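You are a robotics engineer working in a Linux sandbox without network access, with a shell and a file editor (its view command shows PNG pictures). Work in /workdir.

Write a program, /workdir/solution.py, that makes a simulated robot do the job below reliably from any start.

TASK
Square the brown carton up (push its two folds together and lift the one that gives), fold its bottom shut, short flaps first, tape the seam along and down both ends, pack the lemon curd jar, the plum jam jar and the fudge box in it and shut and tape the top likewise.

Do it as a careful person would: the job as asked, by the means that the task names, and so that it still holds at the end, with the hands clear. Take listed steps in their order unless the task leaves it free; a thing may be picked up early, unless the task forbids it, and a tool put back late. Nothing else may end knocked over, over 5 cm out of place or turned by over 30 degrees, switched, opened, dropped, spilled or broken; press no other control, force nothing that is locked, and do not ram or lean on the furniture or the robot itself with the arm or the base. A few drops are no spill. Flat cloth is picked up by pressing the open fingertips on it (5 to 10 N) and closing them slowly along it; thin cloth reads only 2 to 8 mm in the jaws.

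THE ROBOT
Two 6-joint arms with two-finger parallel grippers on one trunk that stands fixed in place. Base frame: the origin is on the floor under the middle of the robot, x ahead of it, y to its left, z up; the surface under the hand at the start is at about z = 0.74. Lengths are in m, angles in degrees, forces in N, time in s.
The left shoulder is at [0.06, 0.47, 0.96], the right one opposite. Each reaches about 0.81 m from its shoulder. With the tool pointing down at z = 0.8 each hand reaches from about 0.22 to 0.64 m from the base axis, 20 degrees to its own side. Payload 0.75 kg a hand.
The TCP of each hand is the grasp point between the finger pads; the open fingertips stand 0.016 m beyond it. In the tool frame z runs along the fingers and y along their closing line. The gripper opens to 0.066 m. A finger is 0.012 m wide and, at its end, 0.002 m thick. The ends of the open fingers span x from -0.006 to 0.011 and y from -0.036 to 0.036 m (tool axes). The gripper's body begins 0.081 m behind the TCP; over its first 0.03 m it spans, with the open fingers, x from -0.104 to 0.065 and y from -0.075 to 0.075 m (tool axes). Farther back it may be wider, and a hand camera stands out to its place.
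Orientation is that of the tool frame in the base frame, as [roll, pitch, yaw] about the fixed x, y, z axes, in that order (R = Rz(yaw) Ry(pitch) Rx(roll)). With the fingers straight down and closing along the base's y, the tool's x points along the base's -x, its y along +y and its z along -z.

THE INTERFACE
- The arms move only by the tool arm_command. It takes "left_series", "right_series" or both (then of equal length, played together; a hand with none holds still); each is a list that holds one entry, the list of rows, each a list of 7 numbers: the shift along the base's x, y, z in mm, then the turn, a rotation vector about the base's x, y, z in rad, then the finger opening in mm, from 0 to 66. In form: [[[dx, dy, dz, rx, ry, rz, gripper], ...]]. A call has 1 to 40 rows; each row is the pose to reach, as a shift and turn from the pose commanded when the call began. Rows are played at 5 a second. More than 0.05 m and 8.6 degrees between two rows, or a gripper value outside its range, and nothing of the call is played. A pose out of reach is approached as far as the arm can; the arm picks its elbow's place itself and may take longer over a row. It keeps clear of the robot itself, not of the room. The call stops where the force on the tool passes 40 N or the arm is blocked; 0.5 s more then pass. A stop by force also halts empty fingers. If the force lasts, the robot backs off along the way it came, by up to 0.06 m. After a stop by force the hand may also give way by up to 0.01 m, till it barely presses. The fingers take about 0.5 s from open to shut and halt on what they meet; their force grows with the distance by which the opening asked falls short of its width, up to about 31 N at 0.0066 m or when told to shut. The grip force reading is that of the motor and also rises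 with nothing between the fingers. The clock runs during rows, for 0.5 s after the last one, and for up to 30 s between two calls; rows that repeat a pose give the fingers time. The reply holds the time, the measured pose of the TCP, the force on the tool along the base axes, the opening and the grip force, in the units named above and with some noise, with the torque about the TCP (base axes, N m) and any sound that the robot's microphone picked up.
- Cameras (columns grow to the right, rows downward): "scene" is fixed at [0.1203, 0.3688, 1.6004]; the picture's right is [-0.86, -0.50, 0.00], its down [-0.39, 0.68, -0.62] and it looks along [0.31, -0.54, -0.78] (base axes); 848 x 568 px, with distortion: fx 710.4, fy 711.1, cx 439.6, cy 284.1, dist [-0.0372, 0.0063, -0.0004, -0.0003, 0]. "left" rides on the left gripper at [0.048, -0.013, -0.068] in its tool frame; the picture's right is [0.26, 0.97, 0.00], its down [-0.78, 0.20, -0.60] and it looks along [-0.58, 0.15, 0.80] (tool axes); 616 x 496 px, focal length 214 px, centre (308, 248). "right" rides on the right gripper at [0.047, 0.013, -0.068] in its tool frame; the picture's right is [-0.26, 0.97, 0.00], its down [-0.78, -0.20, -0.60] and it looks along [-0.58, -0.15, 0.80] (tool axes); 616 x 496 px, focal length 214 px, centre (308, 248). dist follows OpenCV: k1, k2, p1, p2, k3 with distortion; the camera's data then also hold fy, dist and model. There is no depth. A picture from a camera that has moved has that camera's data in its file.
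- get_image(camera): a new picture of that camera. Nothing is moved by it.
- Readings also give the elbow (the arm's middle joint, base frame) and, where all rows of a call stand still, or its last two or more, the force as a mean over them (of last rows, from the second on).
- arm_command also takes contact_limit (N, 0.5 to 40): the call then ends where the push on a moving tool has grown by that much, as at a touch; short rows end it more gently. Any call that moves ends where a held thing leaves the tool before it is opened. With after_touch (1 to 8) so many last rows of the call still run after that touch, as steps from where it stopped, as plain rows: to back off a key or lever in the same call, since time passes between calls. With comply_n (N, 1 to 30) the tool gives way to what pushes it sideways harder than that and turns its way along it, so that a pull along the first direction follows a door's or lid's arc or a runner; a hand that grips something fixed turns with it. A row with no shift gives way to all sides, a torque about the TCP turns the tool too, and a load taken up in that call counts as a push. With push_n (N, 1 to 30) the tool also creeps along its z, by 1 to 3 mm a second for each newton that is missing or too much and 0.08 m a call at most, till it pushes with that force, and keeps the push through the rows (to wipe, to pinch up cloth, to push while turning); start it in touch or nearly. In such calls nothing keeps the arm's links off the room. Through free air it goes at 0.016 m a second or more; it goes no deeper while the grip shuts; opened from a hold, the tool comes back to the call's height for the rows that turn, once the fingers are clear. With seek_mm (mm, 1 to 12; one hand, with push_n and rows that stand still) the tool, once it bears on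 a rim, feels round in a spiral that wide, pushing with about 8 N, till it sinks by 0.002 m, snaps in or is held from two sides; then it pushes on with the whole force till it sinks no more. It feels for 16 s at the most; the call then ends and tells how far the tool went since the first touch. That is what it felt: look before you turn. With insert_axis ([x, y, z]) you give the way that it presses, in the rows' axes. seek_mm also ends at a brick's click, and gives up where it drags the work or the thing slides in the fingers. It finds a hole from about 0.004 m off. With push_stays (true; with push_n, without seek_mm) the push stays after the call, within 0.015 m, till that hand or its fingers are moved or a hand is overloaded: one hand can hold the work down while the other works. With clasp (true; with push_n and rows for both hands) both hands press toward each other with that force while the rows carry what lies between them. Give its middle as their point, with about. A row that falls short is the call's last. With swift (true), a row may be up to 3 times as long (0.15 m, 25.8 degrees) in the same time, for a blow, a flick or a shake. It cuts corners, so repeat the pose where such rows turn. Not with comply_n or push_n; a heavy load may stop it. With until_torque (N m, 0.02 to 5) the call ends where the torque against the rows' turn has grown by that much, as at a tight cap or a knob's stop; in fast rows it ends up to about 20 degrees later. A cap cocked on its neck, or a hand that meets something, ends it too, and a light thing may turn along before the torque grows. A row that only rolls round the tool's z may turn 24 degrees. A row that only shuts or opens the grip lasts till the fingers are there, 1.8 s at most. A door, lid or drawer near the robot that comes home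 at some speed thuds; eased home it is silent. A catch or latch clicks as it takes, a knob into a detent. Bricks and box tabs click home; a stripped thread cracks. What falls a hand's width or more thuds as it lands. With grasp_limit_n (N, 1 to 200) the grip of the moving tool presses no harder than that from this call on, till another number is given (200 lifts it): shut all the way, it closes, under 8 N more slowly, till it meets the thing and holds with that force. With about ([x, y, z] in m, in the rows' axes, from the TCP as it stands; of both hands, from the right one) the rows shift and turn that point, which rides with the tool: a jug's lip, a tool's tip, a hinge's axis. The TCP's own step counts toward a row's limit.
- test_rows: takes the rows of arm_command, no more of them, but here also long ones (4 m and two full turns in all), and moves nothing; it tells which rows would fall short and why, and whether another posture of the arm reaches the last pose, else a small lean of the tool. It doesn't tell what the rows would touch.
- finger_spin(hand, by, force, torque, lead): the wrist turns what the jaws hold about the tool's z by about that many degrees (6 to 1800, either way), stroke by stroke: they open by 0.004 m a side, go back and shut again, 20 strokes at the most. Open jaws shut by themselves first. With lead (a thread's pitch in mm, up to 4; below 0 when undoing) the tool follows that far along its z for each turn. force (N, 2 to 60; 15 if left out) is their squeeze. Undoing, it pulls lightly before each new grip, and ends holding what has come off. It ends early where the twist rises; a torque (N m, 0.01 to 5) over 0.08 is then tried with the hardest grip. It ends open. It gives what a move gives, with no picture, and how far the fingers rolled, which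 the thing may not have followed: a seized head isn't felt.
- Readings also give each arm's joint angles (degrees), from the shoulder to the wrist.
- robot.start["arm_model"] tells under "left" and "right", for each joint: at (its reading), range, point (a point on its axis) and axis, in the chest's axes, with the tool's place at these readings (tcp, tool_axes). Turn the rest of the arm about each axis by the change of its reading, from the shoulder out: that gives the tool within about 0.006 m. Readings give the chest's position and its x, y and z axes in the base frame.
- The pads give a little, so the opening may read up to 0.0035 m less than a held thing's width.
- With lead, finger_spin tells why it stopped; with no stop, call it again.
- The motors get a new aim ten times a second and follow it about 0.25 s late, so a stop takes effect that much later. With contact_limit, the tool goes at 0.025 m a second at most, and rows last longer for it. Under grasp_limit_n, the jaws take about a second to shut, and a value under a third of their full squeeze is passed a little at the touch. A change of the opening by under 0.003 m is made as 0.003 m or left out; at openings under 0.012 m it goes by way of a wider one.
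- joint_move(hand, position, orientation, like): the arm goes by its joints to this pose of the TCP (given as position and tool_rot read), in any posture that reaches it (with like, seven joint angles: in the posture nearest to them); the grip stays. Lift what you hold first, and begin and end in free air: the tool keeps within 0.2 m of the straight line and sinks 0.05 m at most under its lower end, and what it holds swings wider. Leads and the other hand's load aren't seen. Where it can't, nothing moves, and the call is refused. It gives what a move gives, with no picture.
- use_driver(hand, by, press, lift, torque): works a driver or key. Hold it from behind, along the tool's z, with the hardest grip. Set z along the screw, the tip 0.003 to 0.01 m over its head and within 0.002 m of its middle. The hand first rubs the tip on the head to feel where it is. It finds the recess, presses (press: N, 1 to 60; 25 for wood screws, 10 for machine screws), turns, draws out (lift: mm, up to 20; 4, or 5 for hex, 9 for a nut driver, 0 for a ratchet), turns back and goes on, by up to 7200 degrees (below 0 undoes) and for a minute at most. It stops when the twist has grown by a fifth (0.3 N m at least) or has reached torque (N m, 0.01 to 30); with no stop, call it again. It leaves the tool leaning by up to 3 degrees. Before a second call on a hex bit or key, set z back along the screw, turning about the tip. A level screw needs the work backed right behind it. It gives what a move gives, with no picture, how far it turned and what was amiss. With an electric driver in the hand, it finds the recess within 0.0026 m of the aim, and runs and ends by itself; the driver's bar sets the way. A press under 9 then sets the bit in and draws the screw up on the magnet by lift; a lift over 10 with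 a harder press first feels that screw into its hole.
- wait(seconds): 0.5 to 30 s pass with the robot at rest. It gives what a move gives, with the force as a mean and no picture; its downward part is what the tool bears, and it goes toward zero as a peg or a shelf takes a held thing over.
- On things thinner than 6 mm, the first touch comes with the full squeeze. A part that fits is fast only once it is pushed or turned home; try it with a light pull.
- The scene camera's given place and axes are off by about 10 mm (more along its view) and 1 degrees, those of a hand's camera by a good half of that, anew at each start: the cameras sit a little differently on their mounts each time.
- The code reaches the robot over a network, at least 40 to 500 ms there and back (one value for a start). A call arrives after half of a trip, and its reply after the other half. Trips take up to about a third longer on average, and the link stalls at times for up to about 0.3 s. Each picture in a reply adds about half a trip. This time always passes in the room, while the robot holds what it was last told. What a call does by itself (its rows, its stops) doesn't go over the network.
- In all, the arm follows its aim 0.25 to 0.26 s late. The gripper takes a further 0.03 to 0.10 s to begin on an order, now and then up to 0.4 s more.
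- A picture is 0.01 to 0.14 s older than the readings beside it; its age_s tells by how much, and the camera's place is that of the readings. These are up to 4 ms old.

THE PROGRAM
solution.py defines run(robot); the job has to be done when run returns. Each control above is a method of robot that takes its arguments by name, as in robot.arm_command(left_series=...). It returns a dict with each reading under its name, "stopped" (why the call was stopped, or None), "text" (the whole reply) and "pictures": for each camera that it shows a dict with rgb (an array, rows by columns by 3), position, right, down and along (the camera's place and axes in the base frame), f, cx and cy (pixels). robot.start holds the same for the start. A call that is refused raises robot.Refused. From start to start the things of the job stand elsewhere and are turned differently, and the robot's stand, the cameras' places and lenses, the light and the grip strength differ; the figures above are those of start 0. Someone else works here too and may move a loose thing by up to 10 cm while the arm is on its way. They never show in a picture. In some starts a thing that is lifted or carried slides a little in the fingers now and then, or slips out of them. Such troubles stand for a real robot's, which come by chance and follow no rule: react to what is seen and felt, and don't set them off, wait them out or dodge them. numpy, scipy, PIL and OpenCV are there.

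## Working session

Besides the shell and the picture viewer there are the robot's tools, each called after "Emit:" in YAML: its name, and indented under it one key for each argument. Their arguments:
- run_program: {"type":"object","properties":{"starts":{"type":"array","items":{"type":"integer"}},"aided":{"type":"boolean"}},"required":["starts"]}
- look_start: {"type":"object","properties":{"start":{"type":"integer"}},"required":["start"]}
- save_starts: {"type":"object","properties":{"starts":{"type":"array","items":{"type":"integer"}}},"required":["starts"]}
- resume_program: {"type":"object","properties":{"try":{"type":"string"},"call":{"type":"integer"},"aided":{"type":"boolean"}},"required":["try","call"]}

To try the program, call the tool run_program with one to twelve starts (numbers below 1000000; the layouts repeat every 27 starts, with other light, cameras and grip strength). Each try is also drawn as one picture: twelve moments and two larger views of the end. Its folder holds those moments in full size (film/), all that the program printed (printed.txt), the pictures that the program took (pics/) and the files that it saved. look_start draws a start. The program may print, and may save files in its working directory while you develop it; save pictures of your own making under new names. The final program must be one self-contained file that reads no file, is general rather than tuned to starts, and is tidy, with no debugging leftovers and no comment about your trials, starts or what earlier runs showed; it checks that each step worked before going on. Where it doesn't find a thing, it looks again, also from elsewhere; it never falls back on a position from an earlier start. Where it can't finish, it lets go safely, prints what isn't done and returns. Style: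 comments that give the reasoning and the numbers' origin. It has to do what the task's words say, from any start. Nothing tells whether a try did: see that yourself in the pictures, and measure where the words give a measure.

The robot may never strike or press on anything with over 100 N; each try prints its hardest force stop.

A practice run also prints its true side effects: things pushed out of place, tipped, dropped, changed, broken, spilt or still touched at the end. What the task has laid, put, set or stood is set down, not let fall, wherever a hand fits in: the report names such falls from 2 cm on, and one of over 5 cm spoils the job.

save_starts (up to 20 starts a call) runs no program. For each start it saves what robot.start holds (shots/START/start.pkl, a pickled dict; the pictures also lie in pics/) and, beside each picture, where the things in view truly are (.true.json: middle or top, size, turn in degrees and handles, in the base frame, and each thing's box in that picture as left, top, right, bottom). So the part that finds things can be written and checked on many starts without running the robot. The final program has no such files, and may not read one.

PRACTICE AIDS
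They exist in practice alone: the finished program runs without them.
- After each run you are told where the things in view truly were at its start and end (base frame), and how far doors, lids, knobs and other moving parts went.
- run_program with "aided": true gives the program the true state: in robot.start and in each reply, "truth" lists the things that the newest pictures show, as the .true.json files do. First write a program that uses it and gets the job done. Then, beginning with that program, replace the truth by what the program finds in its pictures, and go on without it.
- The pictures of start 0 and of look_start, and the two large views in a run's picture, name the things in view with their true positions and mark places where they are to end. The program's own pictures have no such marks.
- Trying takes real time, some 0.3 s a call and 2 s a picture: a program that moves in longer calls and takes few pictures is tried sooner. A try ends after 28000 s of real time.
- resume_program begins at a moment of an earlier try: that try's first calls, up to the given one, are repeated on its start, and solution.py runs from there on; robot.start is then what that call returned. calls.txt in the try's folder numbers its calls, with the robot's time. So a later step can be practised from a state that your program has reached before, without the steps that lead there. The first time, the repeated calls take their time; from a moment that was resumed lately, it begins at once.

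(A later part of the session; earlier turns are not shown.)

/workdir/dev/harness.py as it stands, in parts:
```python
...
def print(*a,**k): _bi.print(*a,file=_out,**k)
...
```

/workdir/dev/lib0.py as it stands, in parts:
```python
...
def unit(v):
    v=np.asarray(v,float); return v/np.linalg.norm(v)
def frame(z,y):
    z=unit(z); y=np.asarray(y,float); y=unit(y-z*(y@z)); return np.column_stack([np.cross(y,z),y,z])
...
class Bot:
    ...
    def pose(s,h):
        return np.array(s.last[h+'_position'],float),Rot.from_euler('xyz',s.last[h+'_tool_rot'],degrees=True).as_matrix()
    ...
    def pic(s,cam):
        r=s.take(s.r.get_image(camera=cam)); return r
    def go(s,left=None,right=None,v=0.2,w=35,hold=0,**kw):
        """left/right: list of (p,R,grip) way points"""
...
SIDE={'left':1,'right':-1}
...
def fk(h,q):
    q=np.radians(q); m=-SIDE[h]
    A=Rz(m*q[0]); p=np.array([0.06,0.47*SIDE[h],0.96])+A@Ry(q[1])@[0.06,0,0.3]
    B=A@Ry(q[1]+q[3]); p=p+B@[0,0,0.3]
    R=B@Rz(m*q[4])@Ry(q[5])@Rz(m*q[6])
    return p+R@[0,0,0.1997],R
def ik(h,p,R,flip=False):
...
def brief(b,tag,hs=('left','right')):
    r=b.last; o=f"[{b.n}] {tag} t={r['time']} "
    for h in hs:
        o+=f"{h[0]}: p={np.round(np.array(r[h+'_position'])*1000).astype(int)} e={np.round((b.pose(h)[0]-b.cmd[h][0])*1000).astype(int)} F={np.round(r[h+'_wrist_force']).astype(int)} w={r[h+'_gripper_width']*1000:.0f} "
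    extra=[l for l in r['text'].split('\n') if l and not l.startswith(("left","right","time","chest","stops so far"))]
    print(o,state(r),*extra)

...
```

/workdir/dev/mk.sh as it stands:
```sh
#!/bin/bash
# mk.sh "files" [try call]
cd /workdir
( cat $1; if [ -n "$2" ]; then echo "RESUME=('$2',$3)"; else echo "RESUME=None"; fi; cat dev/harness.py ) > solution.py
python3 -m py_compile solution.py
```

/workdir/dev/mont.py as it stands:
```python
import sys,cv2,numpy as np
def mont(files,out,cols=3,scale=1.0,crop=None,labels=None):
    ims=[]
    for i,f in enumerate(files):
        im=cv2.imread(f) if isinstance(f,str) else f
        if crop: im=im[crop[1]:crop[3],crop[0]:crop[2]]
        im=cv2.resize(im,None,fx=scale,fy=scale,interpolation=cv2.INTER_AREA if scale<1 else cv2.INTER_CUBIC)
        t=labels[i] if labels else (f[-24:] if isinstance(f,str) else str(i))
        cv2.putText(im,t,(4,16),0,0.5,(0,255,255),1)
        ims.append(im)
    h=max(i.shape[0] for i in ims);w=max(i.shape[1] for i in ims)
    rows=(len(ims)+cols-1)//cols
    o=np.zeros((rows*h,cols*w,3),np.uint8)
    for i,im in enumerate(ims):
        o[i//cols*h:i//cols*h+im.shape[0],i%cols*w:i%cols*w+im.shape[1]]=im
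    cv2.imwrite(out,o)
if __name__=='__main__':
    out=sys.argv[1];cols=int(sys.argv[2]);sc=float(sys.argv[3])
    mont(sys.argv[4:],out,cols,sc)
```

View /workdir/start0/pics/000_scene.png

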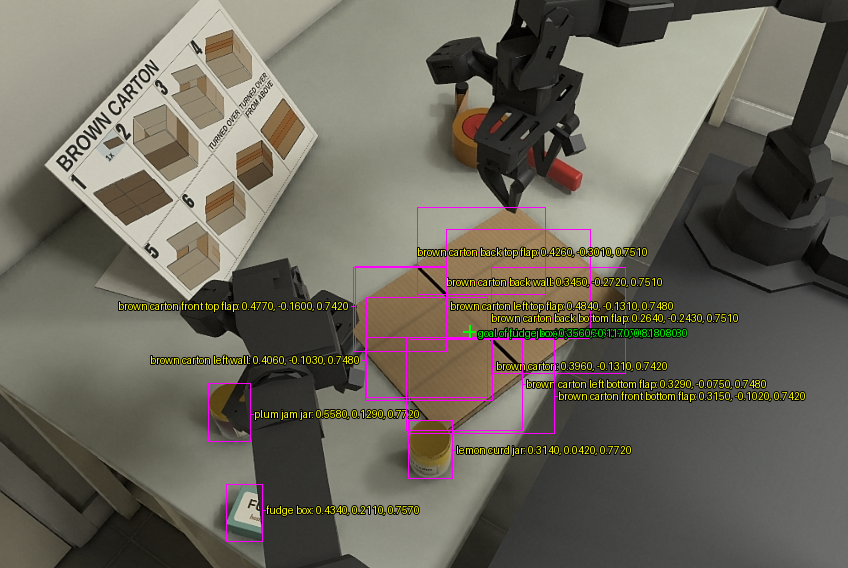

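View /workdir/runs/010_start11/film.png

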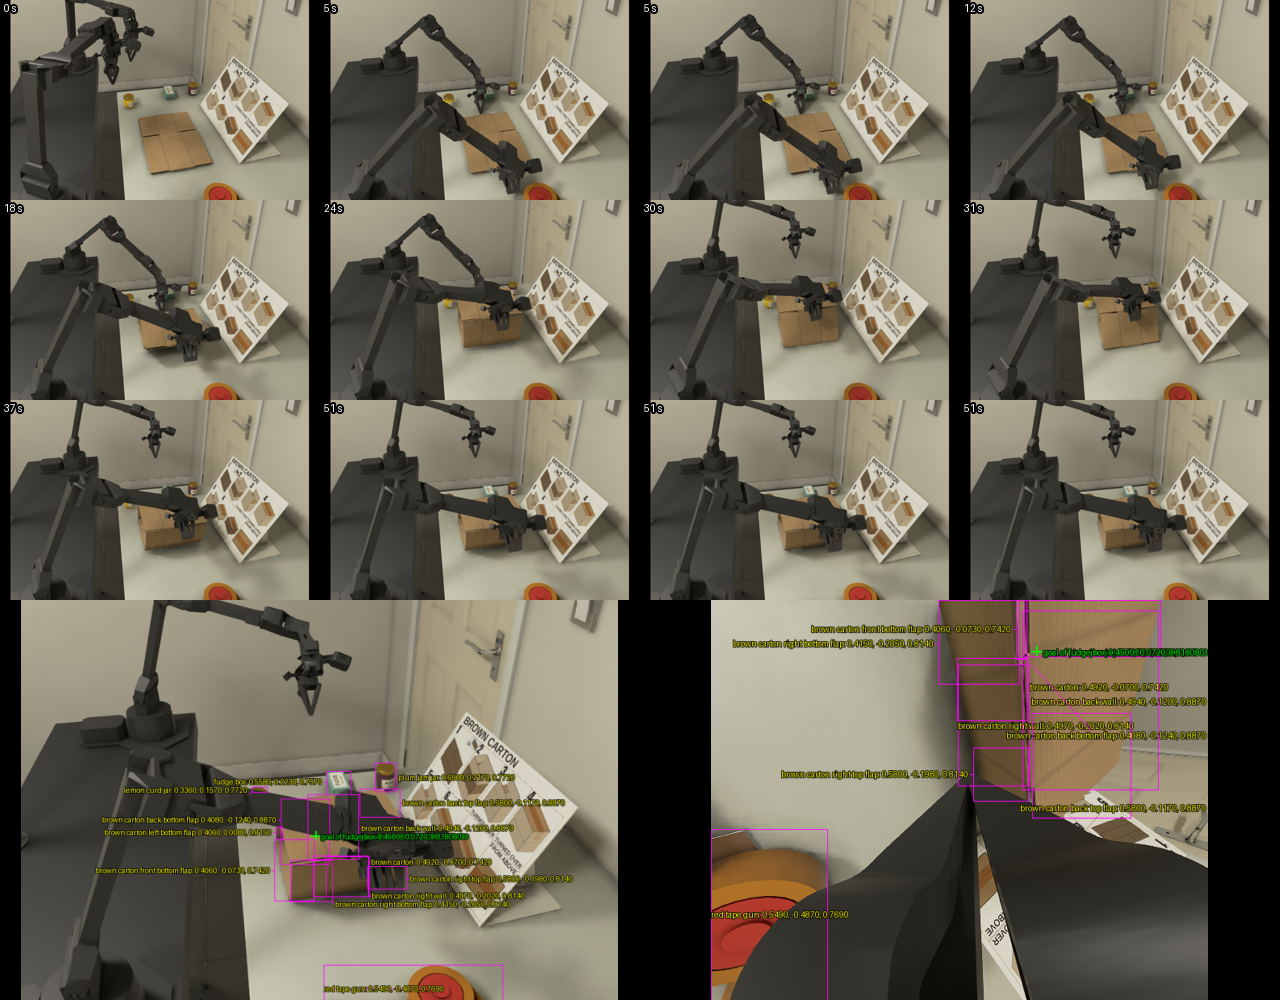

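```bash
cd /workdir; ls v; cat runs/010_start11/out.txt; cat runs/010_start11/calls.txt | tail -15
```

```text
a.png
b.png
leaf.png
[1] above t=3.3 l: p=[490  69 786] e=[-2 -1  3] F=[ 2 -1  2] w=0 r: p=[ 505 -338  787] e=[-2 -1  4] F=[2 0 2] w=0  C[0.494, -0.057, 0.742] yaw-88.0 tilt0 lw=2 rw=2 
[2] down t=5.1 l: p=[488  71 752] e=[-5  2  1] F=[-8  5  6] w=0 r: p=[ 502 -339  756] e=[-5 -1 10] F=[-12  -4  16] w=0  C[0.494, -0.057, 0.742] yaw-88.0 tilt0 lw=2 rw=2 
[9] F 8 0 t=11.7 l: p=[494  59 754] e=[19 24 -5] F=[3 6 4] w=0 r: p=[ 500 -326  764] e=[  2 -27  -9] F=[ 9 -8  0] w=0  C[0.492, -0.058, 0.742] yaw-90.0 tilt0 lw=2 
[10] F 8 0.02 t=13.1 l: p=[494  59 754] e=[19 24 -5] F=[2 7 4] w=0 r: p=[ 501 -325  784] e=[  3 -26  -9] F=[ 7 -6 -6] w=0  C[0.493, -0.057, 0.748] yaw-89.0 tilt3 lw=2 
[11] F 11 0.02 t=14.1 l: p=[494  59 754] e=[26 33 -8] F=[6 7 2] w=0 r: p=[ 499 -325  785] e=[  5 -36  -9] F=[  3 -12  -3] w=0  C[0.492, -0.058, 0.746] yaw-90.0 tilt2 lw=6 
[12] al 15 t=14.9 l: p=[494  59 754] e=[ 26  33 -10] F=[7 6 1] w=0 r: p=[ 501 -322  794] e=[  8 -37  -8] F=[  8 -11  -4] w=0  C[0.492, -0.058, 0.742] yaw-89.0 tilt0 lw=13 
[13] al 30 t=16.3 l: p=[493  60 754] e=[18 25 -7] F=[2 8 1] w=0 r: p=[ 498 -309  828] e=[  3 -29  -9] F=[ 0 -9 -2] w=0  C[0.492, -0.058, 0.742] yaw-89.0 tilt0 lw=27 
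[14] al 45 t=17.6 l: p=[492  61 752] e=[12 20 -6] F=[3 4 0] w=0 r: p=[ 500 -287  859] e=[  4 -23  -8] F=[-2 -7  0] w=0  C[0.492, -0.057, 0.742] yaw-89.0 tilt0 lw=41 
[15] al 60 t=19.0 l: p=[491  61 752] e=[ 9 17 -6] F=[1 5 2] w=0 r: p=[ 502 -257  886] e=[  6 -21  -4] F=[-2 -7  3] w=0  C[0.492, -0.057, 0.742] yaw-89.0 tilt0 lw=57 
[16] al 75 t=20.4 l: p=[491  61 752] e=[ 7 14 -5] F=[1 4 3] w=0 r: p=[ 501 -220  904] e=[  5 -16   0] F=[-1 -4  4] w=0  C[0.493, -0.057, 0.742] yaw-88.0 tilt0 lw=73 
[17] al 86 t=21.7 l: p=[491  61 752] e=[ 5 11 -4] F=[3 2 2] w=0 r: p=[ 497 -187  912] e=[ 1 -8  3] F=[-5 -4  5] w=0  C[0.491, -0.058, 0.743] yaw-89.0 tilt1 lw=86 
[18] press t=22.5 l: p=[491  61 752] e=[ 3  7 -3] F=[0 2 2] w=0 r: p=[ 497 -184  912] e=[ 3 -6  8] F=[-4 -3  6] w=0  C[0.491, -0.058, 0.743] yaw-89.0 tilt1 lw=87 
[19] left off t=24.1 l: p=[483  75 752] e=[ -9  -5 -10] F=[ 7 -8 -3] w=0 r: p=[ 497 -184  912] e=[ 3 -6  8] F=[-4 -4  6] w=0  C[0.491, -0.058, 0.742] yaw-89.0 tilt0 lw=86 
[20] left off t=26.3 l: p=[487 210 988] e=[ -1   0 -14] F=[ 1 -1 -4] w=0 r: p=[ 497 -184  912] e=[ 3 -6  8] F=[-2 -3  7] w=0  C[0.491, -0.058, 0.742] yaw-89.0 tilt0 lw=86 
[21] al 95 t=27.3 l: p=[487 210 989] e=[ -1   0 -14] F=[ 1  0 -4] w=0 r: p=[ 496 -164  912] e=[ 1 -4 10] F=[-6 -4  9] w=0  C[0.491, -0.058, 0.742] yaw-89.0 tilt0 lw=94 
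[22] al 105 t=28.5 l: p=[487 210 989] e=[ -1   0 -13] F=[ 1  0 -3] w=0 r: p=[ 496 -137  908] e=[ 0 -1 11] F=[-6 -2  7] w=0  C[0.491, -0.058, 0.742] yaw-89.0 tilt0 lw=104 
[23] al 115 t=29.7 l: p=[487 210 990] e=[  0   0 -13] F=[ 1  0 -3] w=0 r: p=[ 489 -108  897] e=[-7  6  9] F=[-5 -2  8] w=0  C[0.491, -0.058, 0.742] yaw-89.0 tilt0 lw=117 
[24] al 125 t=30.9 l: p=[487 210 990] e=[  0   0 -12] F=[ 6 -2 -2] w=0 r: p=[490 -90 880] e=[-6  3  5] F=[-7 -2  6] w=0  C[0.491, -0.068, 0.742] yaw-88.0 tilt0 lw=129 
[26] back 115 t=32.4 l: p=[487 210 990] e=[  0   0 -12] F=[ 5 -2 -2] w=0 r: p=[ 496 -111  890] e=[-3  2 -9] F=[ 9  7 -1] w=0  C[0.492, -0.076, 0.742] yaw-88.0 tilt0 rw=123 lw=123 
[27] back 100 t=34.0 l: p=[487 210 991] e=[  0   0 -12] F=[ 4 -2 -2] w=0 r: p=[ 499 -146  918] e=[ -1   0 -12] F=[11  5 -2] w=0  C[0.492, -0.07, 0.742] yaw-88.0 tilt0 rw=79 lw=79 
[28] back 85 t=35.6 l: p=[487 210 991] e=[  0   0 -11] F=[ 5 -1 -2] w=0 r: p=[ 501 -191  921] e=[  0   0 -10] F=[10  3 -3] w=0  C[0.492, -0.07, 0.742] yaw-88.0 tilt0 rw=70 lw=70 
[29] back 70 t=37.3 l: p=[487 210 992] e=[ -1   0 -11] F=[ 4 -2 -2] w=0 r: p=[ 502 -235  914] e=[-1 -1 -9] F=[10  3 -3] w=0  C[0.492, -0.07, 0.742] yaw-88.0 tilt0 rw=70 lw=70 
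[30] back 55 t=38.9 l: p=[487 210 992] e=[ -1   0 -11] F=[ 4 -1 -2] w=0 r: p=[ 503 -274  898] e=[-1 -1 -4] F=[ 6  1 -1] w=0  C[0.492, -0.07, 0.742] yaw-88.0 tilt0 rw=70 lw=70 
[31] off t=40.7 l: p=[487 210 992] e=[  0   0 -10] F=[ 4 -1 -2] w=0 r: p=[ 501 -311  924] e=[ -5   1 -11] F=[-1  1 -4] w=0  C[0.492, -0.07, 0.742] yaw-88.0 tilt0 rw=70 lw=70 
[32] wait t=51.2 l: p=[487 210 994] e=[-1  0 -9] F=[ 3 -2 -1] w=0 r: p=[ 502 -311  927] e=[-4  0 -8] F=[ 4 -1 -2] w=0  C[0.492, -0.07, 0.742] yaw-88.0 tilt0 rw=70 lw=70 
19 24.1 s arm_command
20 26.3 s arm_command
21 27.3 s arm_command
22 28.5 s arm_command
23 29.7 s arm_command
24 30.9 s arm_command
25 30.9 s get_image
26 32.4 s arm_command
27 34.0 s arm_command
28 35.6 s arm_command
29 37.3 s arm_command
30 38.9 s arm_command
31 40.7 s arm_command
32 51.2 s wait
33 51.3 s get_image
```

View /workdir/v/leaf.png

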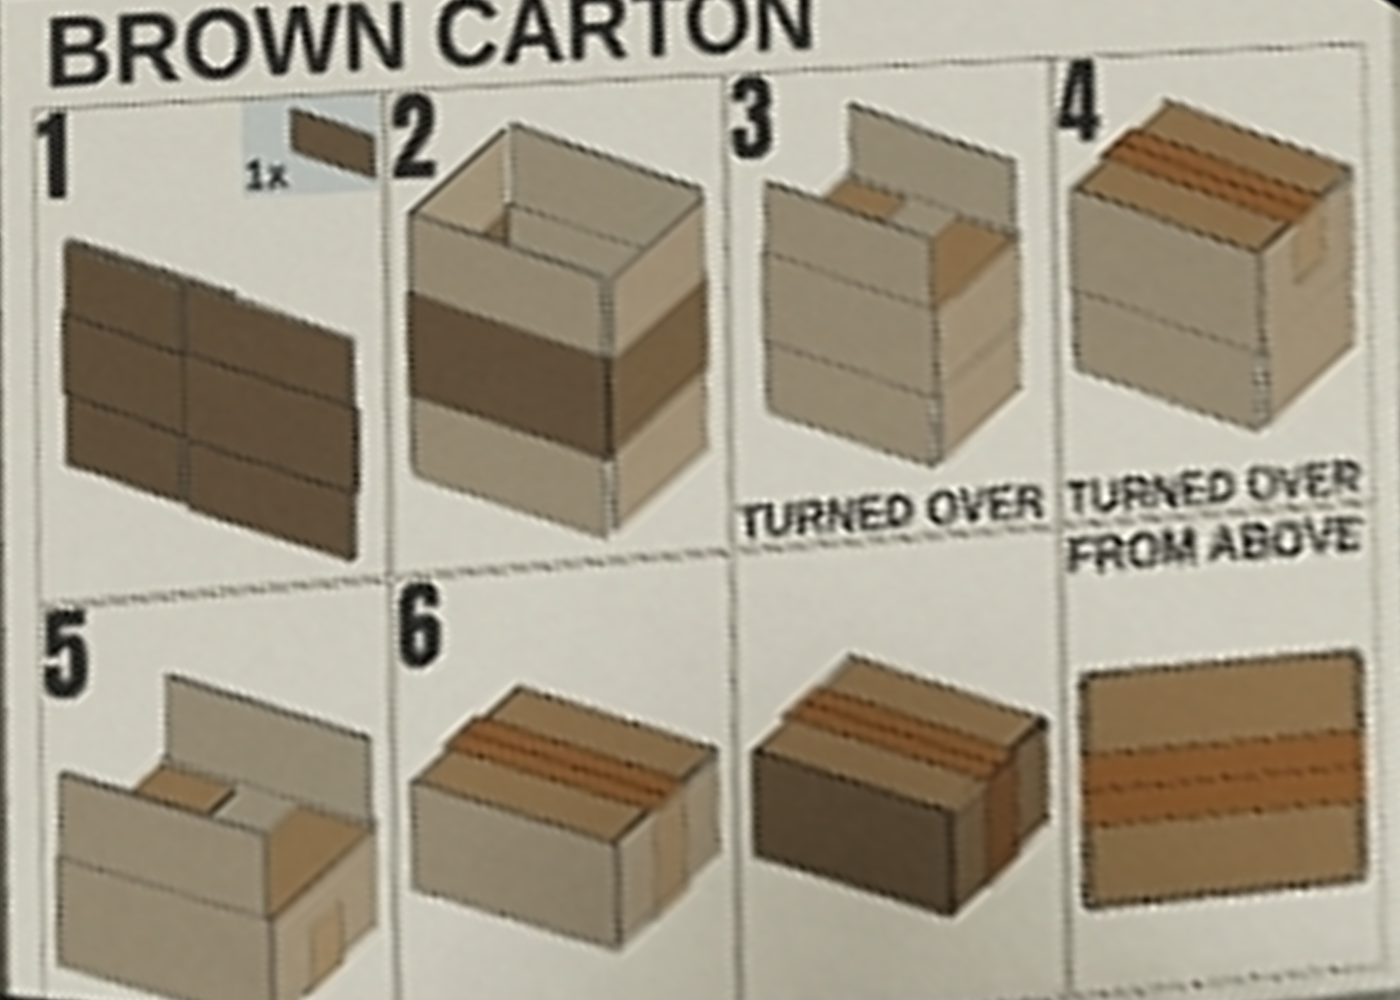

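```bash
cd /workdir; python3 - <<'E'
import json,pickle,numpy as np
for s in range(27):
    L={}
    for c in ('scene','left','right'):
        try:
            for t in json.load(open(f'shots/{s}/pics/000_{c}.true.json'))['things']: L[t['name']]=t
        except Exception as e: pass
    def f(n):
        t=L.get(n)
        return f"({t['centre'][0]:.2f},{t['centre'][1]:+.2f},{t['yaw']:4.0f})" if t else '      None       '
    print(s,'C',f('brown carton'),'lem',f('lemon curd jar'),'plum',f('plum jam jar'),'fud',f('fudge box'),'gun',f('red tape gun'))
print(L['red tape gun'] if 'red tape gun' in L else '')
print(sorted(L))
E
```

```text
0 C (0.40,-0.13,-110) lem (0.31,+0.04, 162) plum (0.56,+0.13, -64) fud (0.43,+0.21,-163) gun       None       
1 C (0.43,-0.07, -94) lem (0.29,+0.13,  56) plum (0.57,+0.07,  -2) fud (0.52,+0.19,  19) gun (0.46,-0.50,  31)
2 C (0.45,-0.25,-100) lem (0.33,+0.07, -86) plum (0.44,+0.00,  -6) fud (0.42,+0.10, -56) gun (0.48,-0.61,  -5)
3 C       None        lem (0.39,-0.05, -82) plum (0.50,+0.04,-117) fud (0.31,+0.05,  42) gun (0.47,-0.61,  -2)
4 C (0.34,-0.13, -44) lem (0.32,+0.18,-136) plum (0.39,+0.09,  77) fud (0.46,+0.23,  36) gun (0.42,-0.47,  20)
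5 C (0.43,-0.18, -57) lem (0.35,+0.12,  63) plum (0.60,+0.08, 133) fud (0.33,+0.01, 115) gun (0.46,-0.53,  28)
6 C (0.39,-0.14, -61) lem (0.57,+0.04,  60) plum (0.37,+0.11, -91) fud (0.28,+0.08,  89) gun       None       
7 C (0.42,-0.06, -90) lem (0.28,+0.20,  79) plum (0.36,+0.10,  18) fud (0.46,+0.26, -24) gun       None       
8 C (0.40,-0.16, -90) lem (0.43,+0.02,-168) plum (0.43,+0.11, 180) fud (0.60,+0.03,-148) gun       None       
9 C (0.40,-0.14, -77) lem (0.34,+0.06, -19) plum (0.46,+0.06, -75) fud (0.50,+0.16, -50) gun       None       
10 C (0.30,-0.08, -58) lem (0.45,+0.23,-110) plum (0.33,+0.16,  36) fud (0.50,+0.11,  46) gun       None       
11 C (0.49,-0.06, -88) lem (0.34,+0.16,  67) plum (0.69,+0.22,  40) fud (0.56,+0.22,  90) gun       None       
12 C (0.42,-0.10, -90) lem (0.31,+0.17,  22) plum (0.58,+0.12, -16) fud (0.40,+0.08, 103) gun       None       
13 C (0.47,-0.10, -91) lem (0.58,+0.04, 123) plum (0.30,+0.06,   7) fud (0.46,+0.08, -31) gun (0.48,-0.55,  15)
14 C (0.44,-0.08, -60) lem (0.30,+0.11,-104) plum (0.60,+0.18,-116) fud (0.48,+0.14,  82) gun       None       
15 C (0.46,-0.10,-125) lem (0.60,+0.17,  -7) plum (0.31,+0.16,  52) fud (0.50,+0.07, -19) gun       None       
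16 C (0.48,-0.08, -82) lem (0.66,+0.10, -22) plum (0.71,+0.21,-115) fud (0.55,+0.10,-179) gun       None       
17 C (0.36,-0.15,-105) lem (0.38,+0.16, -44) plum (0.38,+0.06, -90) fud (0.61,+0.13, -30) gun (0.45,-0.51,  19)
18 C (0.35,-0.08, -97) lem (0.30,+0.16,  63) plum (0.64,+0.07, -89) fud (0.43,+0.15,  65) gun       None       
19 C (0.52,-0.23, -96) lem (0.49,-0.02, 147) plum (0.60,+0.06,  88) fud (0.35,+0.02,  90) gun       None       
20 C (0.42,-0.12, -84) lem (0.33,+0.06, -99) plum (0.30,+0.17,-125) fud (0.56,+0.12, 162) gun       None       
21 C (0.51,-0.15,-100) lem (0.33,-0.09, -69) plum (0.60,+0.03, -49) fud (0.46,+0.04, 108) gun       None       
22 C (0.41,-0.08, -75) lem (0.31,+0.14, 156) plum (0.53,+0.10,-154) fud (0.43,+0.18,  88) gun       None       
23 C (0.40,-0.06,-103) lem (0.29,+0.12, 153) plum (0.43,+0.20, -59) fud (0.55,+0.12,  -6) gun       None       
24 C (0.37,-0.13, -92) lem (0.31,+0.17,  81) plum (0.59,-0.03,  49) fud (0.46,+0.08, 105) gun (0.46,-0.49,  10)
25 C (0.41,-0.26, -43) lem (0.47,+0.03,  92) plum (0.63,-0.04,-136) fud (0.38,+0.05,-110) gun (0.44,-0.63,  30)
26 C       None        lem (0.35,+0.22,-124) plum (0.50,+0.13,  -8) fud (0.63,+0.08, 176) gun (0.44,-0.51,  10)
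{'name': 'red tape gun', 'centre': [0.44, -0.506, 0.769], 'size': [0.307, 0.125, 0.058], 'yaw': 10.0, 'tilt': 0, 'foot_top_z': [0.74, 0.798], 'handles': [[0.351, -0.539, 0.769]], 'box': [0, 134, 178, 284]}
['brown carton back bottom flap', 'brown carton back top flap', 'brown carton back wall', 'brown carton front bottom flap', 'brown carton front top flap', 'brown carton inside', 'brown carton left bottom flap', 'brown carton left top flap', 'brown carton left wall', 'brown carton right bottom flap', 'brown carton right top flap', 'brown carton right wall', 'fudge box', 'lemon curd jar', 'plum jam jar', 'red tape gun']
```

```bash
cd /workdir; cat > dev/e5.py <<'E'
Z=np.array([0,0,1.])
def look(h,campos,target,up):
    al=unit(np.array(target)-campos); ri=unit(np.cross(al,up)); dn=np.cross(al,ri); s=SIDE[h]
    C=np.column_stack([ri,dn,al])
    T=np.column_stack([[s*0.26,0.97,0],[-0.78,s*0.2,-0.6],[-0.58,s*0.15,0.8]])
    u,_,vt=np.linalg.svd(C@T.T); R=u@vt
    return campos-R@np.array([0.047,-s*0.013,-0.068]),R
def run(robot):
    b=Bot(robot)
    G=T(robot.start,'red tape gun'); print(G)
    g=np.array(G['centre']); a=np.radians(G['yaw']); gx=np.array([np.cos(a),np.sin(a),0]); gy=np.cross(Z,gx)
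    hd=np.array(G['handles'][0])
    R=frame(-Z,-gy)
    print(ik('right',hd,R),ik('right',hd,frame(-Z,gy)))
    for (x,y) in ((-0.09,-0.02),(0.03,0.0),(0.12,-0.03)):
        t=g+x*gx+y*gy
        p,Rr=look('right',t+0.15*Z+0.0*gx,t,gx)
        print(ik('right',p,Rr))
        b.go(right=(p,Rr,66)); brief(b,'look'); b.pic('right')
    b.pic('scene')
E
./dev/mk.sh "dev/lib0.py dev/e5.py"
```

```text
(no output)
```

Emit:
run_program:
  starts: [24]
  aided: true

```text
start 24: the program ran to its end; ended at 11 s after 7 calls; force stops 0; side effects: none; picture: runs/011_start24/film.png
truly, at the start (base frame, m): brown carton middle [0.366, -0.131, 0.742], turned -92.0 degrees; lemon curd jar middle [0.314, 0.168, 0.772], turned 81.0 degrees; brown carton inside top [0.324, -0.13, 0.818], turned -92.0 degrees; plum jam jar middle [0.59, -0.029, 0.772], turned 49.0 degrees; fudge box middle [0.463, 0.082, 0.757], turned 105.0 degrees; brown carton back wall middle [0.36, -0.281, 0.751], turned to 178.0 degrees (shut 90.0, open 0.0); brown carton left wall middle [0.367, -0.101, 0.748], turned to 2.0 degrees (shut 90.0, open 0.0); brown carton front top flap middle [0.452, -0.134, 0.742], turned to 0.0 degrees (shut 90.0, open 0.0); brown carton back top flap middle [0.446, -0.284, 0.751], turned to 0.0 degrees (shut 90.0, open 0.0); brown carton left top flap middle [0.449, -0.104, 0.748], turned to 0.0 degrees (shut 90.0, open 0.0); brown carton front bottom flap middle [0.279, -0.128, 0.742], turned to 0.0 degrees (shut 90.0, open 0.0); brown carton back bottom flap middle [0.274, -0.278, 0.751], turned to 0.0 degrees (shut 90.0, open 0.0); brown carton left bottom flap middle [0.284, -0.098, 0.748], turned to 0.0 degrees (shut 90.0, open 0.0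); red tape gun middle [0.46, -0.494, 0.769], turned 10.0 degrees; carton leaflet middle [0.781, -0.137, 0.873], turned -97.0 degrees
truly, at the end (base frame, m): brown carton middle [0.366, -0.131, 0.742], turned -92.0 degrees; lemon curd jar middle [0.314, 0.168, 0.772], turned 81.0 degrees; brown carton inside top [0.324, -0.13, 0.818], turned -92.0 degrees; plum jam jar middle [0.59, -0.029, 0.772], turned 49.0 degrees; fudge box middle [0.463, 0.082, 0.757], turned 105.0 degrees; red tape gun middle [0.46, -0.494, 0.769], turned 10.0 degrees; brown carton right top flap middle [0.441, -0.314, 0.744], turned to -0.0 degrees (shut 90.0, open 0.0); brown carton back top flap middle [0.446, -0.284, 0.751], turned to 0.0 degrees (shut 90.0, open 0.0); brown carton back wall middle [0.36, -0.281, 0.751], turned to 178.0 degrees (shut 90.0, open 0.0); brown carton left wall middle [0.367, -0.101, 0.748], turned to 2.0 degrees (shut 90.0, open 0.0); brown carton left bottom flap middle [0.284, -0.098, 0.748], turned to 0.0 degrees (shut 90.0, open 0.0); brown carton left top flap middle [0.449, -0.104, 0.748], turned to 0.0 degrees (shut 90.0, open 0.0); brown carton front bottom flap middle [0.279, -0.128, 0.742], turned to 0.0 degrees (shut 90.0, open 0.0); brown carton back bottom flap middle [0.274, -0.278, 0.751], turned to 0.0 degrees (shut 90.0, open 0.0); brown carton front top flap middle [0.452, -0.134, 0.742], turned to 0.0 degrees (shut 90.0, open 0.0); carton leaflet middle [0.781, -0.137, 0.873], turned -97.0 degrees
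truly, parts that move: brown carton back wall turns from 90 (shut) to 0 (open) degrees: 178 at the start, 178 to 178 on the way, 178 at the end; brown carton left wall turns from 90 (shut) to 0 (open) degrees: 2 at the start, 2 to 2 on the way, 2 at the end; brown carton front top flap turns from 90 (shut) to 0 (open) degrees: 0 at the start, 0 to 0 on the way, 0 at the end; brown carton back top flap turns from 90 (shut) to 0 (open) degrees: 0 at the start, 0 to 0 on the way, 0 at the end; brown carton left top flap turns from 90 (shut) to 0 (open) degrees: 0 at the start, 0 to 0 on the way, 0 at the end; brown carton front bottom flap turns from 90 (shut) to 0 (open) degrees: 0 at the start, 0 to 0 on the way, 0 at the end; brown carton back bottom flap turns from 90 (shut) to 0 (open) degrees: 0 at the start, 0 to 0 on the way, 0 at the end; brown carton left bottom flap turns from 90 (shut) to 0 (open) degrees: 0 at the start, 0 to 0 on the way, 0 at the end
```

```bash
cd /workdir; cat runs/011*/out.txt; ls runs/011*/pics; python3 dev/mont.py v/a.png 2 1.2 runs/011*/pics/00[1-9]*.png
```

```text
{'name': 'red tape gun', 'centre': [0.46, -0.494, 0.769], 'size': [0.307, 0.125, 0.058], 'yaw': 10.0, 'tilt': 0, 'foot_top_z': [0.74, 0.798], 'handles': [[0.371, -0.527, 0.769]]}
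[-10.3859  19.4938   0.     128.3862   0.      32.12   159.6141] [-10.3859  19.4938   0.     128.3862   0.      32.12   -20.3859]
[-21.7149   1.721    0.     149.4155 100.696   18.6467  37.6764]
[1] look t=5.6 l: p=[ 338  100 1017] e=[0 0 0] F=[-1  1 -1] w=66 r: p=[ 378 -526  842] e=[2 2 6] F=[ 0 -1  1] w=66  C[0.366, -0.131, 0.742] yaw-92.0 tilt0 lw=2 
[ -7.0175  14.8307   0.     128.0826  81.3733  10.1755  70.2718]
[3] look t=7.7 l: p=[ 338  100 1017] e=[0 0 0] F=[-2  3 -1] w=66 r: p=[ 486 -486  838] e=[-5  2  3] F=[-5  0  2] w=66  C[0.366, -0.131, 0.742] yaw-92.0 tilt0 rw=2 lw=2 
[ -7.345   27.2204   0.     105.6233  41.8199  15.4771 110.4679]
[5] look t=9.7 l: p=[ 338  100 1017] e=[0 0 0] F=[-1  2 -1] w=66 r: p=[ 580 -499  835] e=[-5  3  0] F=[-6  1  1] w=66  C[0.366, -0.131, 0.742] yaw-92.0 tilt0 rw=2 lw=2 
000_left.json
000_left.png
000_right.json
000_right.png
000_scene.json
000_scene.png
003_right.json
003_right.png
005_right.json
005_right.png
007_right.json
007_right.png
008_scene.json
008_scene.png
```

View /workdir/v/a.png

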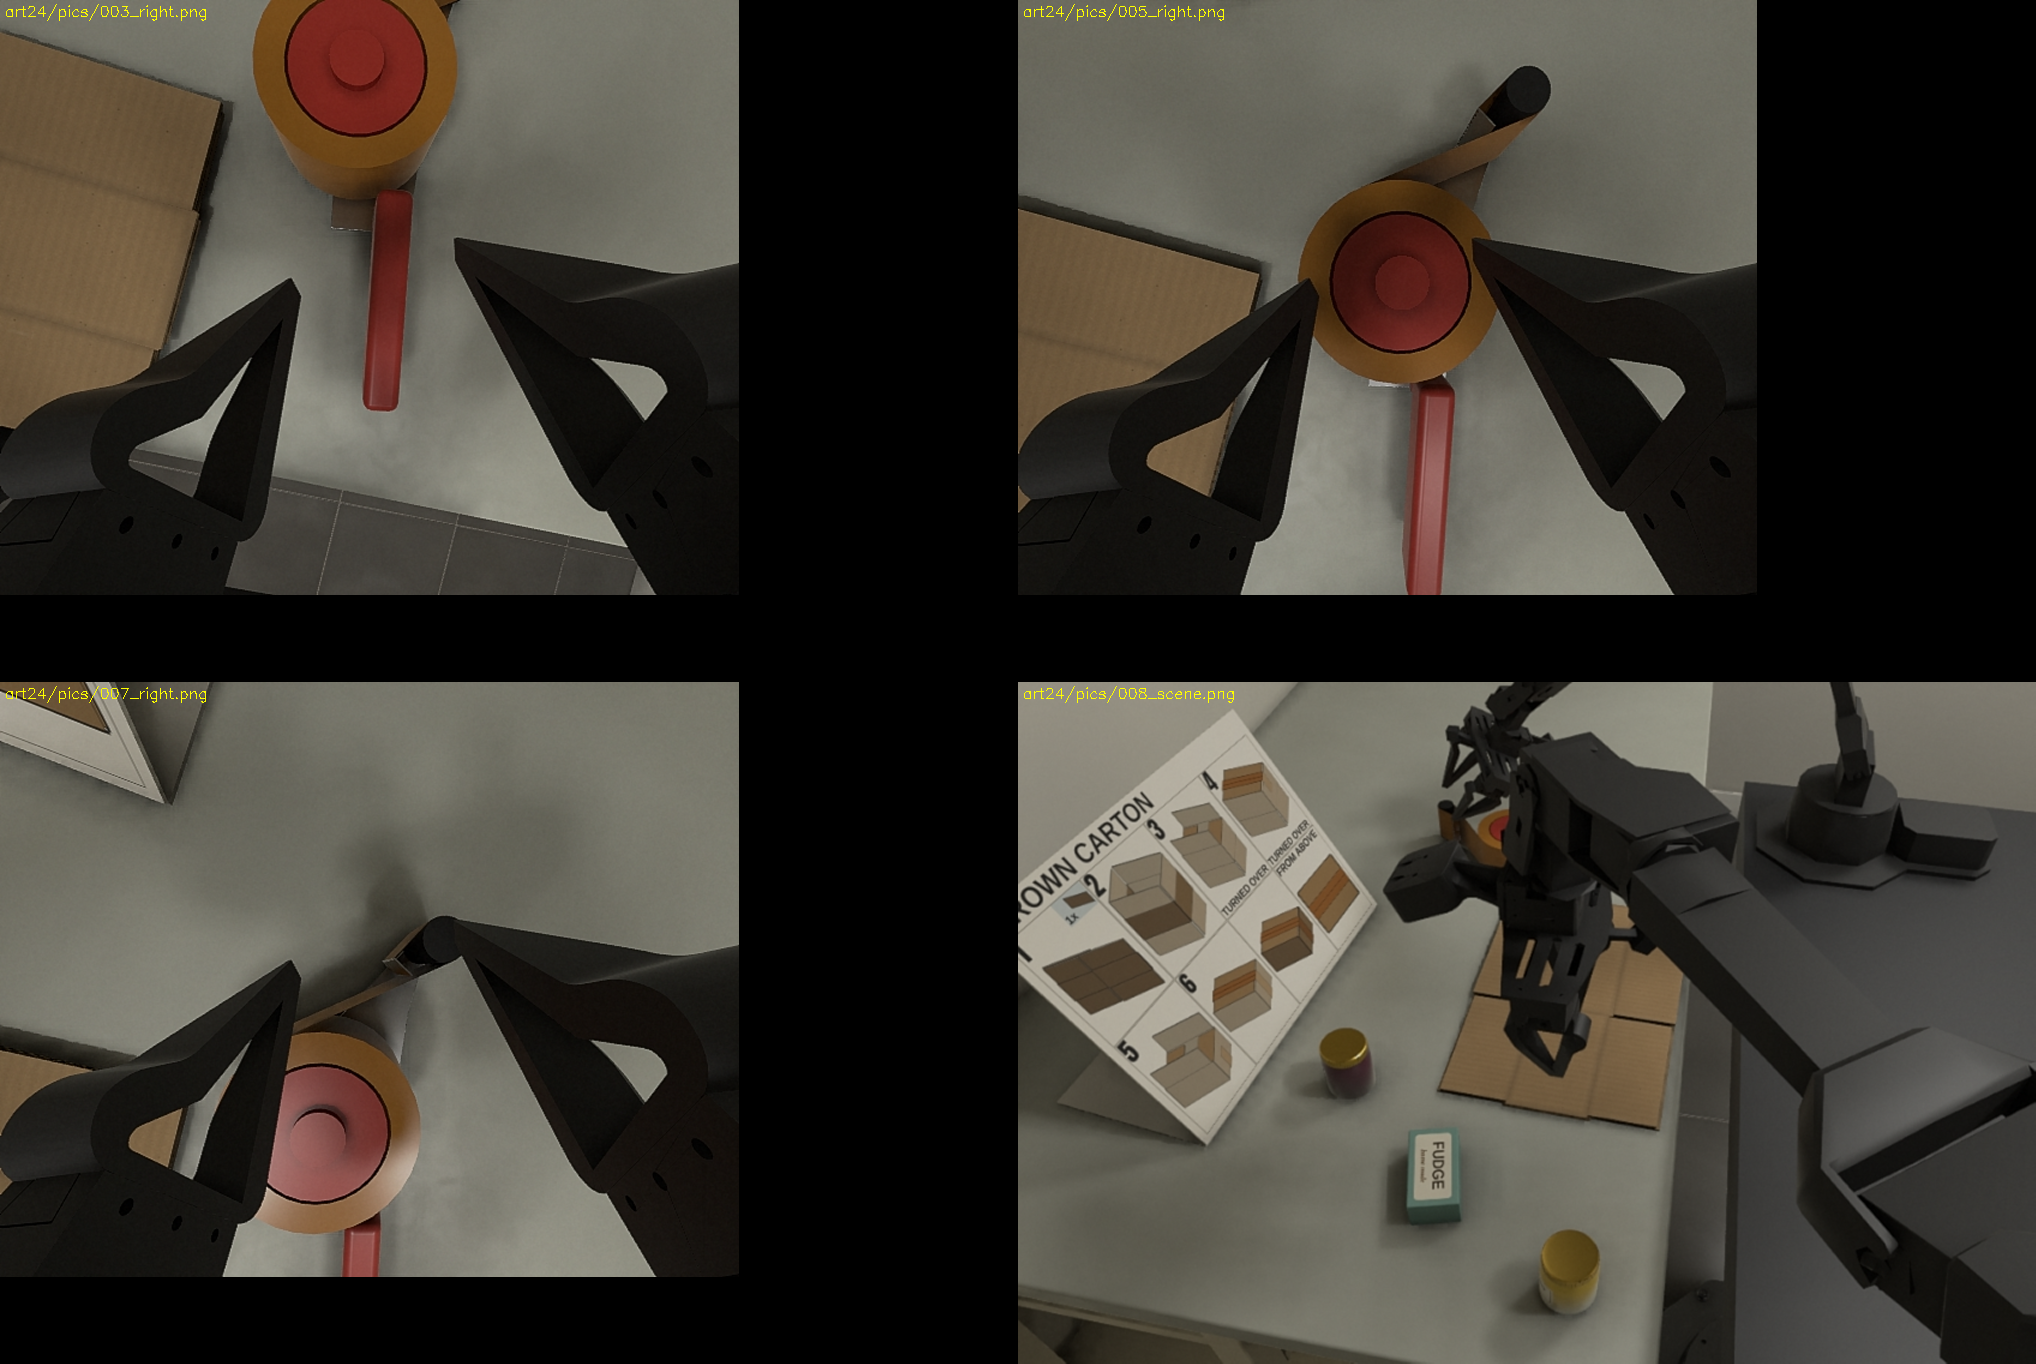

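```bash
cd /workdir; python3 - <<'E'
import cv2,numpy as np,sys
sys.path.insert(0,'dev')
from mont import mont
a=cv2.imread('runs/011_start24/pics/005_right.png')[30:200,300:470]
b=cv2.imread('runs/011_start24/pics/007_right.png')[160:330,250:420]
f=lambda im:np.clip((im/255.)**0.6*300,0,255).astype(np.uint8)
mont([f(a),f(b)],'v/a.png',2,5)
E
```

```text
(no output)
```

View /workdir/v/a.png

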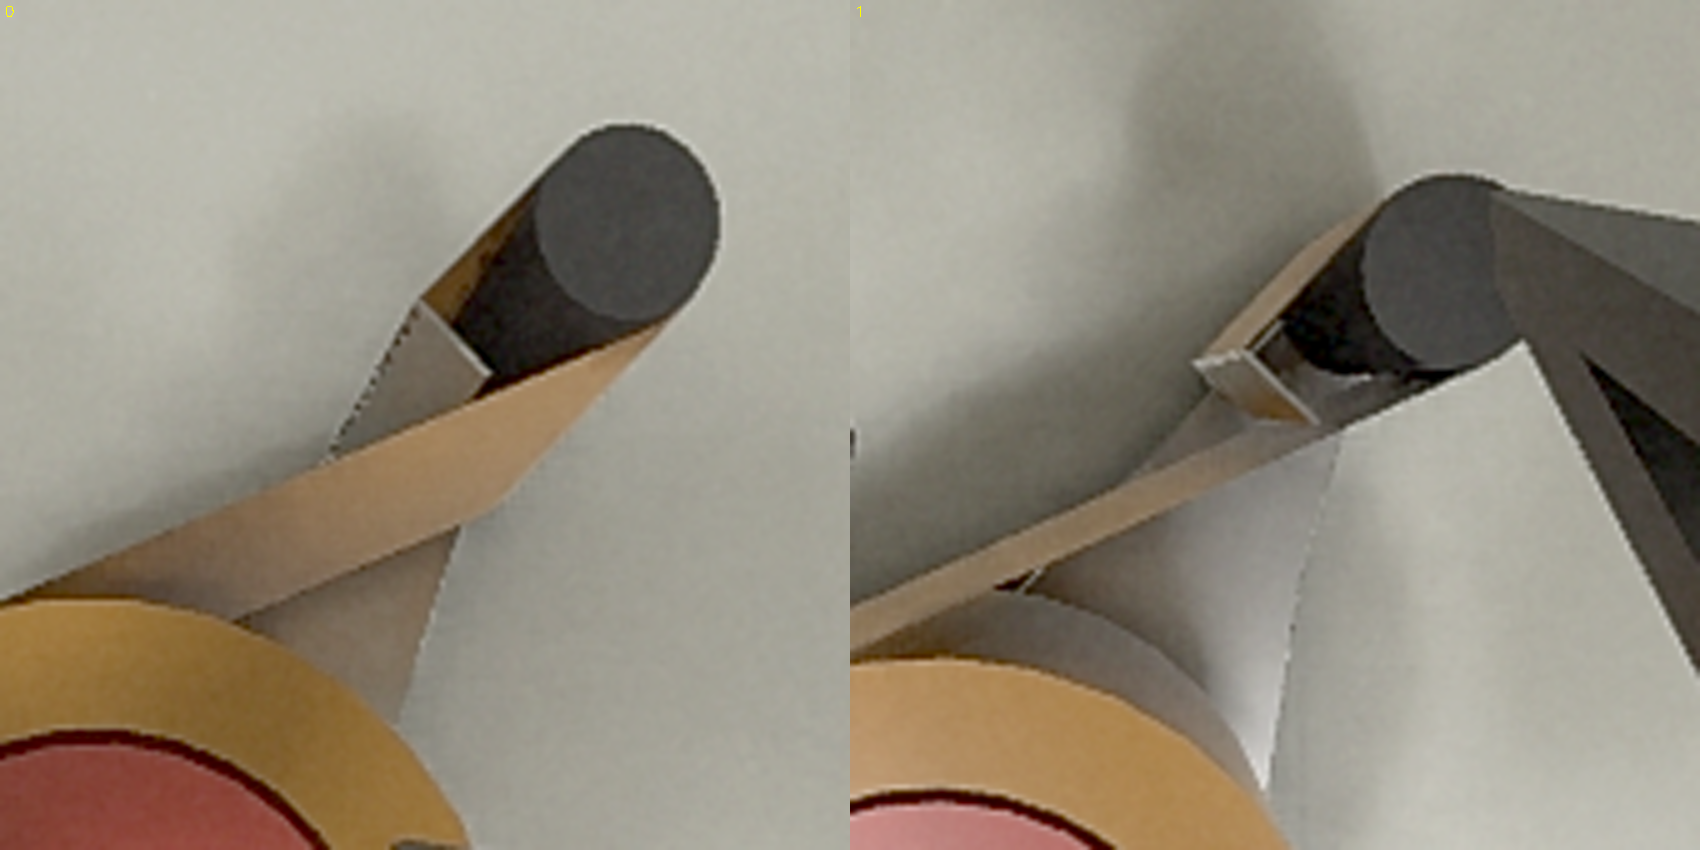

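```bash
cd /workdir; cat >> dev/lib0.py <<'E'
Z=np.array([0,0,1.])
def look(h,campos,target,up):
    al=unit(np.array(target)-campos); ri=unit(np.cross(al,up)); dn=np.cross(al,ri); s=SIDE[h]
    C=np.column_stack([ri,dn,al])
    T=np.column_stack([[s*0.26,0.97,0],[-0.78,s*0.2,-0.6],[-0.58,s*0.15,0.8]])
    u,_,vt=np.linalg.svd(C@T.T); R=u@vt
    return campos-R@np.array([0.047,-s*0.013,-0.068]),R
def qnow(b,h):
    q=np.array(b.last[h+'_joint angles'],float); return q
def jpath(h,q0,q1,step=7):
    n=int(np.ceil(np.abs(np.array(q1)-q0).max()/step))+1
    return [fk(h,np.array(q0)+(np.array(q1)-q0)*(i+1)/n) for i in range(n)]
def thing(b,name):
    t=T(b.last,name)
    return None if t is None else {k:t[k] for k in('centre','yaw','tilt','size','handles') if k in t}
E
cat > dev/e5.py <<'E'
GX=-0.050; GY=-0.0174
ROLLER=np.array([0.141-GX,-0.050-GY,0])   # gun axes from TCP
def gunR(t,lean):
    """gun axes; t tool dir, lean: handle toward travel dir, degrees"""
    s=np.cross(Z,t); gx=-Z*np.cos(np.radians(lean))-s*np.sin(np.radians(lean)); gz=-t
    return np.column_stack([gx,np.cross(gz,gx),gz])
def gunpose(P,t,lean):
    G=gunR(t,lean); return P-G@ROLLER, G@np.diag([1,-1,-1])
def info(b,tag):
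    brief(b,tag,('right',)); p,R=b.pose('right'); G=R@np.diag([1,-1,-1])
    print('     roller',np.round((p+G@ROLLER)*1000),'M',b.last['right_moment'],'q',b.last['right_joint angles'],'ff',b.last['right_finger_force'],'gun est',np.round((p+G@[-GX,-GY,0])*1000),thing(b,'red tape gun'))
    for t in b.last.get('truth',[]):
        if 'tape' in t['name'] and t['name']!='red tape gun': print('      ',t)
def run(robot):
    b=Bot(robot)
    G=T(robot.start,'red tape gun'); print(G)
    g=np.array(G['centre']); a=np.radians(G['yaw']); gx=np.array([np.cos(a),np.sin(a),0]); gy=np.cross(Z,gx)
    R=frame(-Z,-gy); p=g+GX*gx+GY*gy; p[2]=0.766
    L=look('left',np.array([0.50,-0.02,0.93]),[0.38,-0.18,0.80],Z)
    print(ik('left',*L))
    b.go(right=jpath('right',qnow(b,'right'),ik('right',p+0.12*Z,R)),left=jpath('left',qnow(b,'left'),ik('left',*L)),w=42); info(b,'over')
    b.go(right=(p+0.04*Z,R,50)); info(b,'down')
    b.go(right=(b.cmd['right'][0]+p-b.pose('right')[0],R,50),v=0.05); info(b,'down')
    b.go(right=(b.cmd['right'][0]+p-b.pose('right')[0],R,50),v=0.05); info(b,'down')
    b.pic('right')
    b.go(right=(None,R,0),hold=2); info(b,'shut')
    b.go(right=(p+0.06*Z,R,0),v=0.05); info(b,'lift')
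    b.go(right=(p+0.25*Z,R,0),v=0.15); info(b,'lift')
    b.pic('scene')
    t=unit([1,1,0]); s=np.cross(Z,t); P=np.array([0.45,-0.25,0.7515+0.0125])
    A=gunpose(P+0.08*Z,t,20); print(ik('right',*A))
    b.go(right=jpath('right',ik('right',*b.cmd['right']),ik('right',*A)),w=42); info(b,'upright')
    b.pic('left'); b.pic('right')
    for d in (0.03,0.015,0.0,-0.015):
        b.go(right=gunpose(P+d*Z,t,20),v=0.05); info(b,f'down {d}')
    b.pic('left')
    for x in (0.03,0.06,0.1,0.15):
        b.go(right=gunpose(P+d*Z+x*s,t,20),v=0.05); info(b,f'along {x}')
    b.pic('left')
    b.go(right=gunpose(P+0.03*Z+x*s,t,20),v=0.05); info(b,f'up')
    b.pic('left')
    b.go(right=gunpose(P+0.08*Z+x*s,t,20),v=0.05); info(b,f'up')
    b.pic('left')
E
./dev/mk.sh "dev/lib0.py dev/e5.py"
```

```text
(no output)
```

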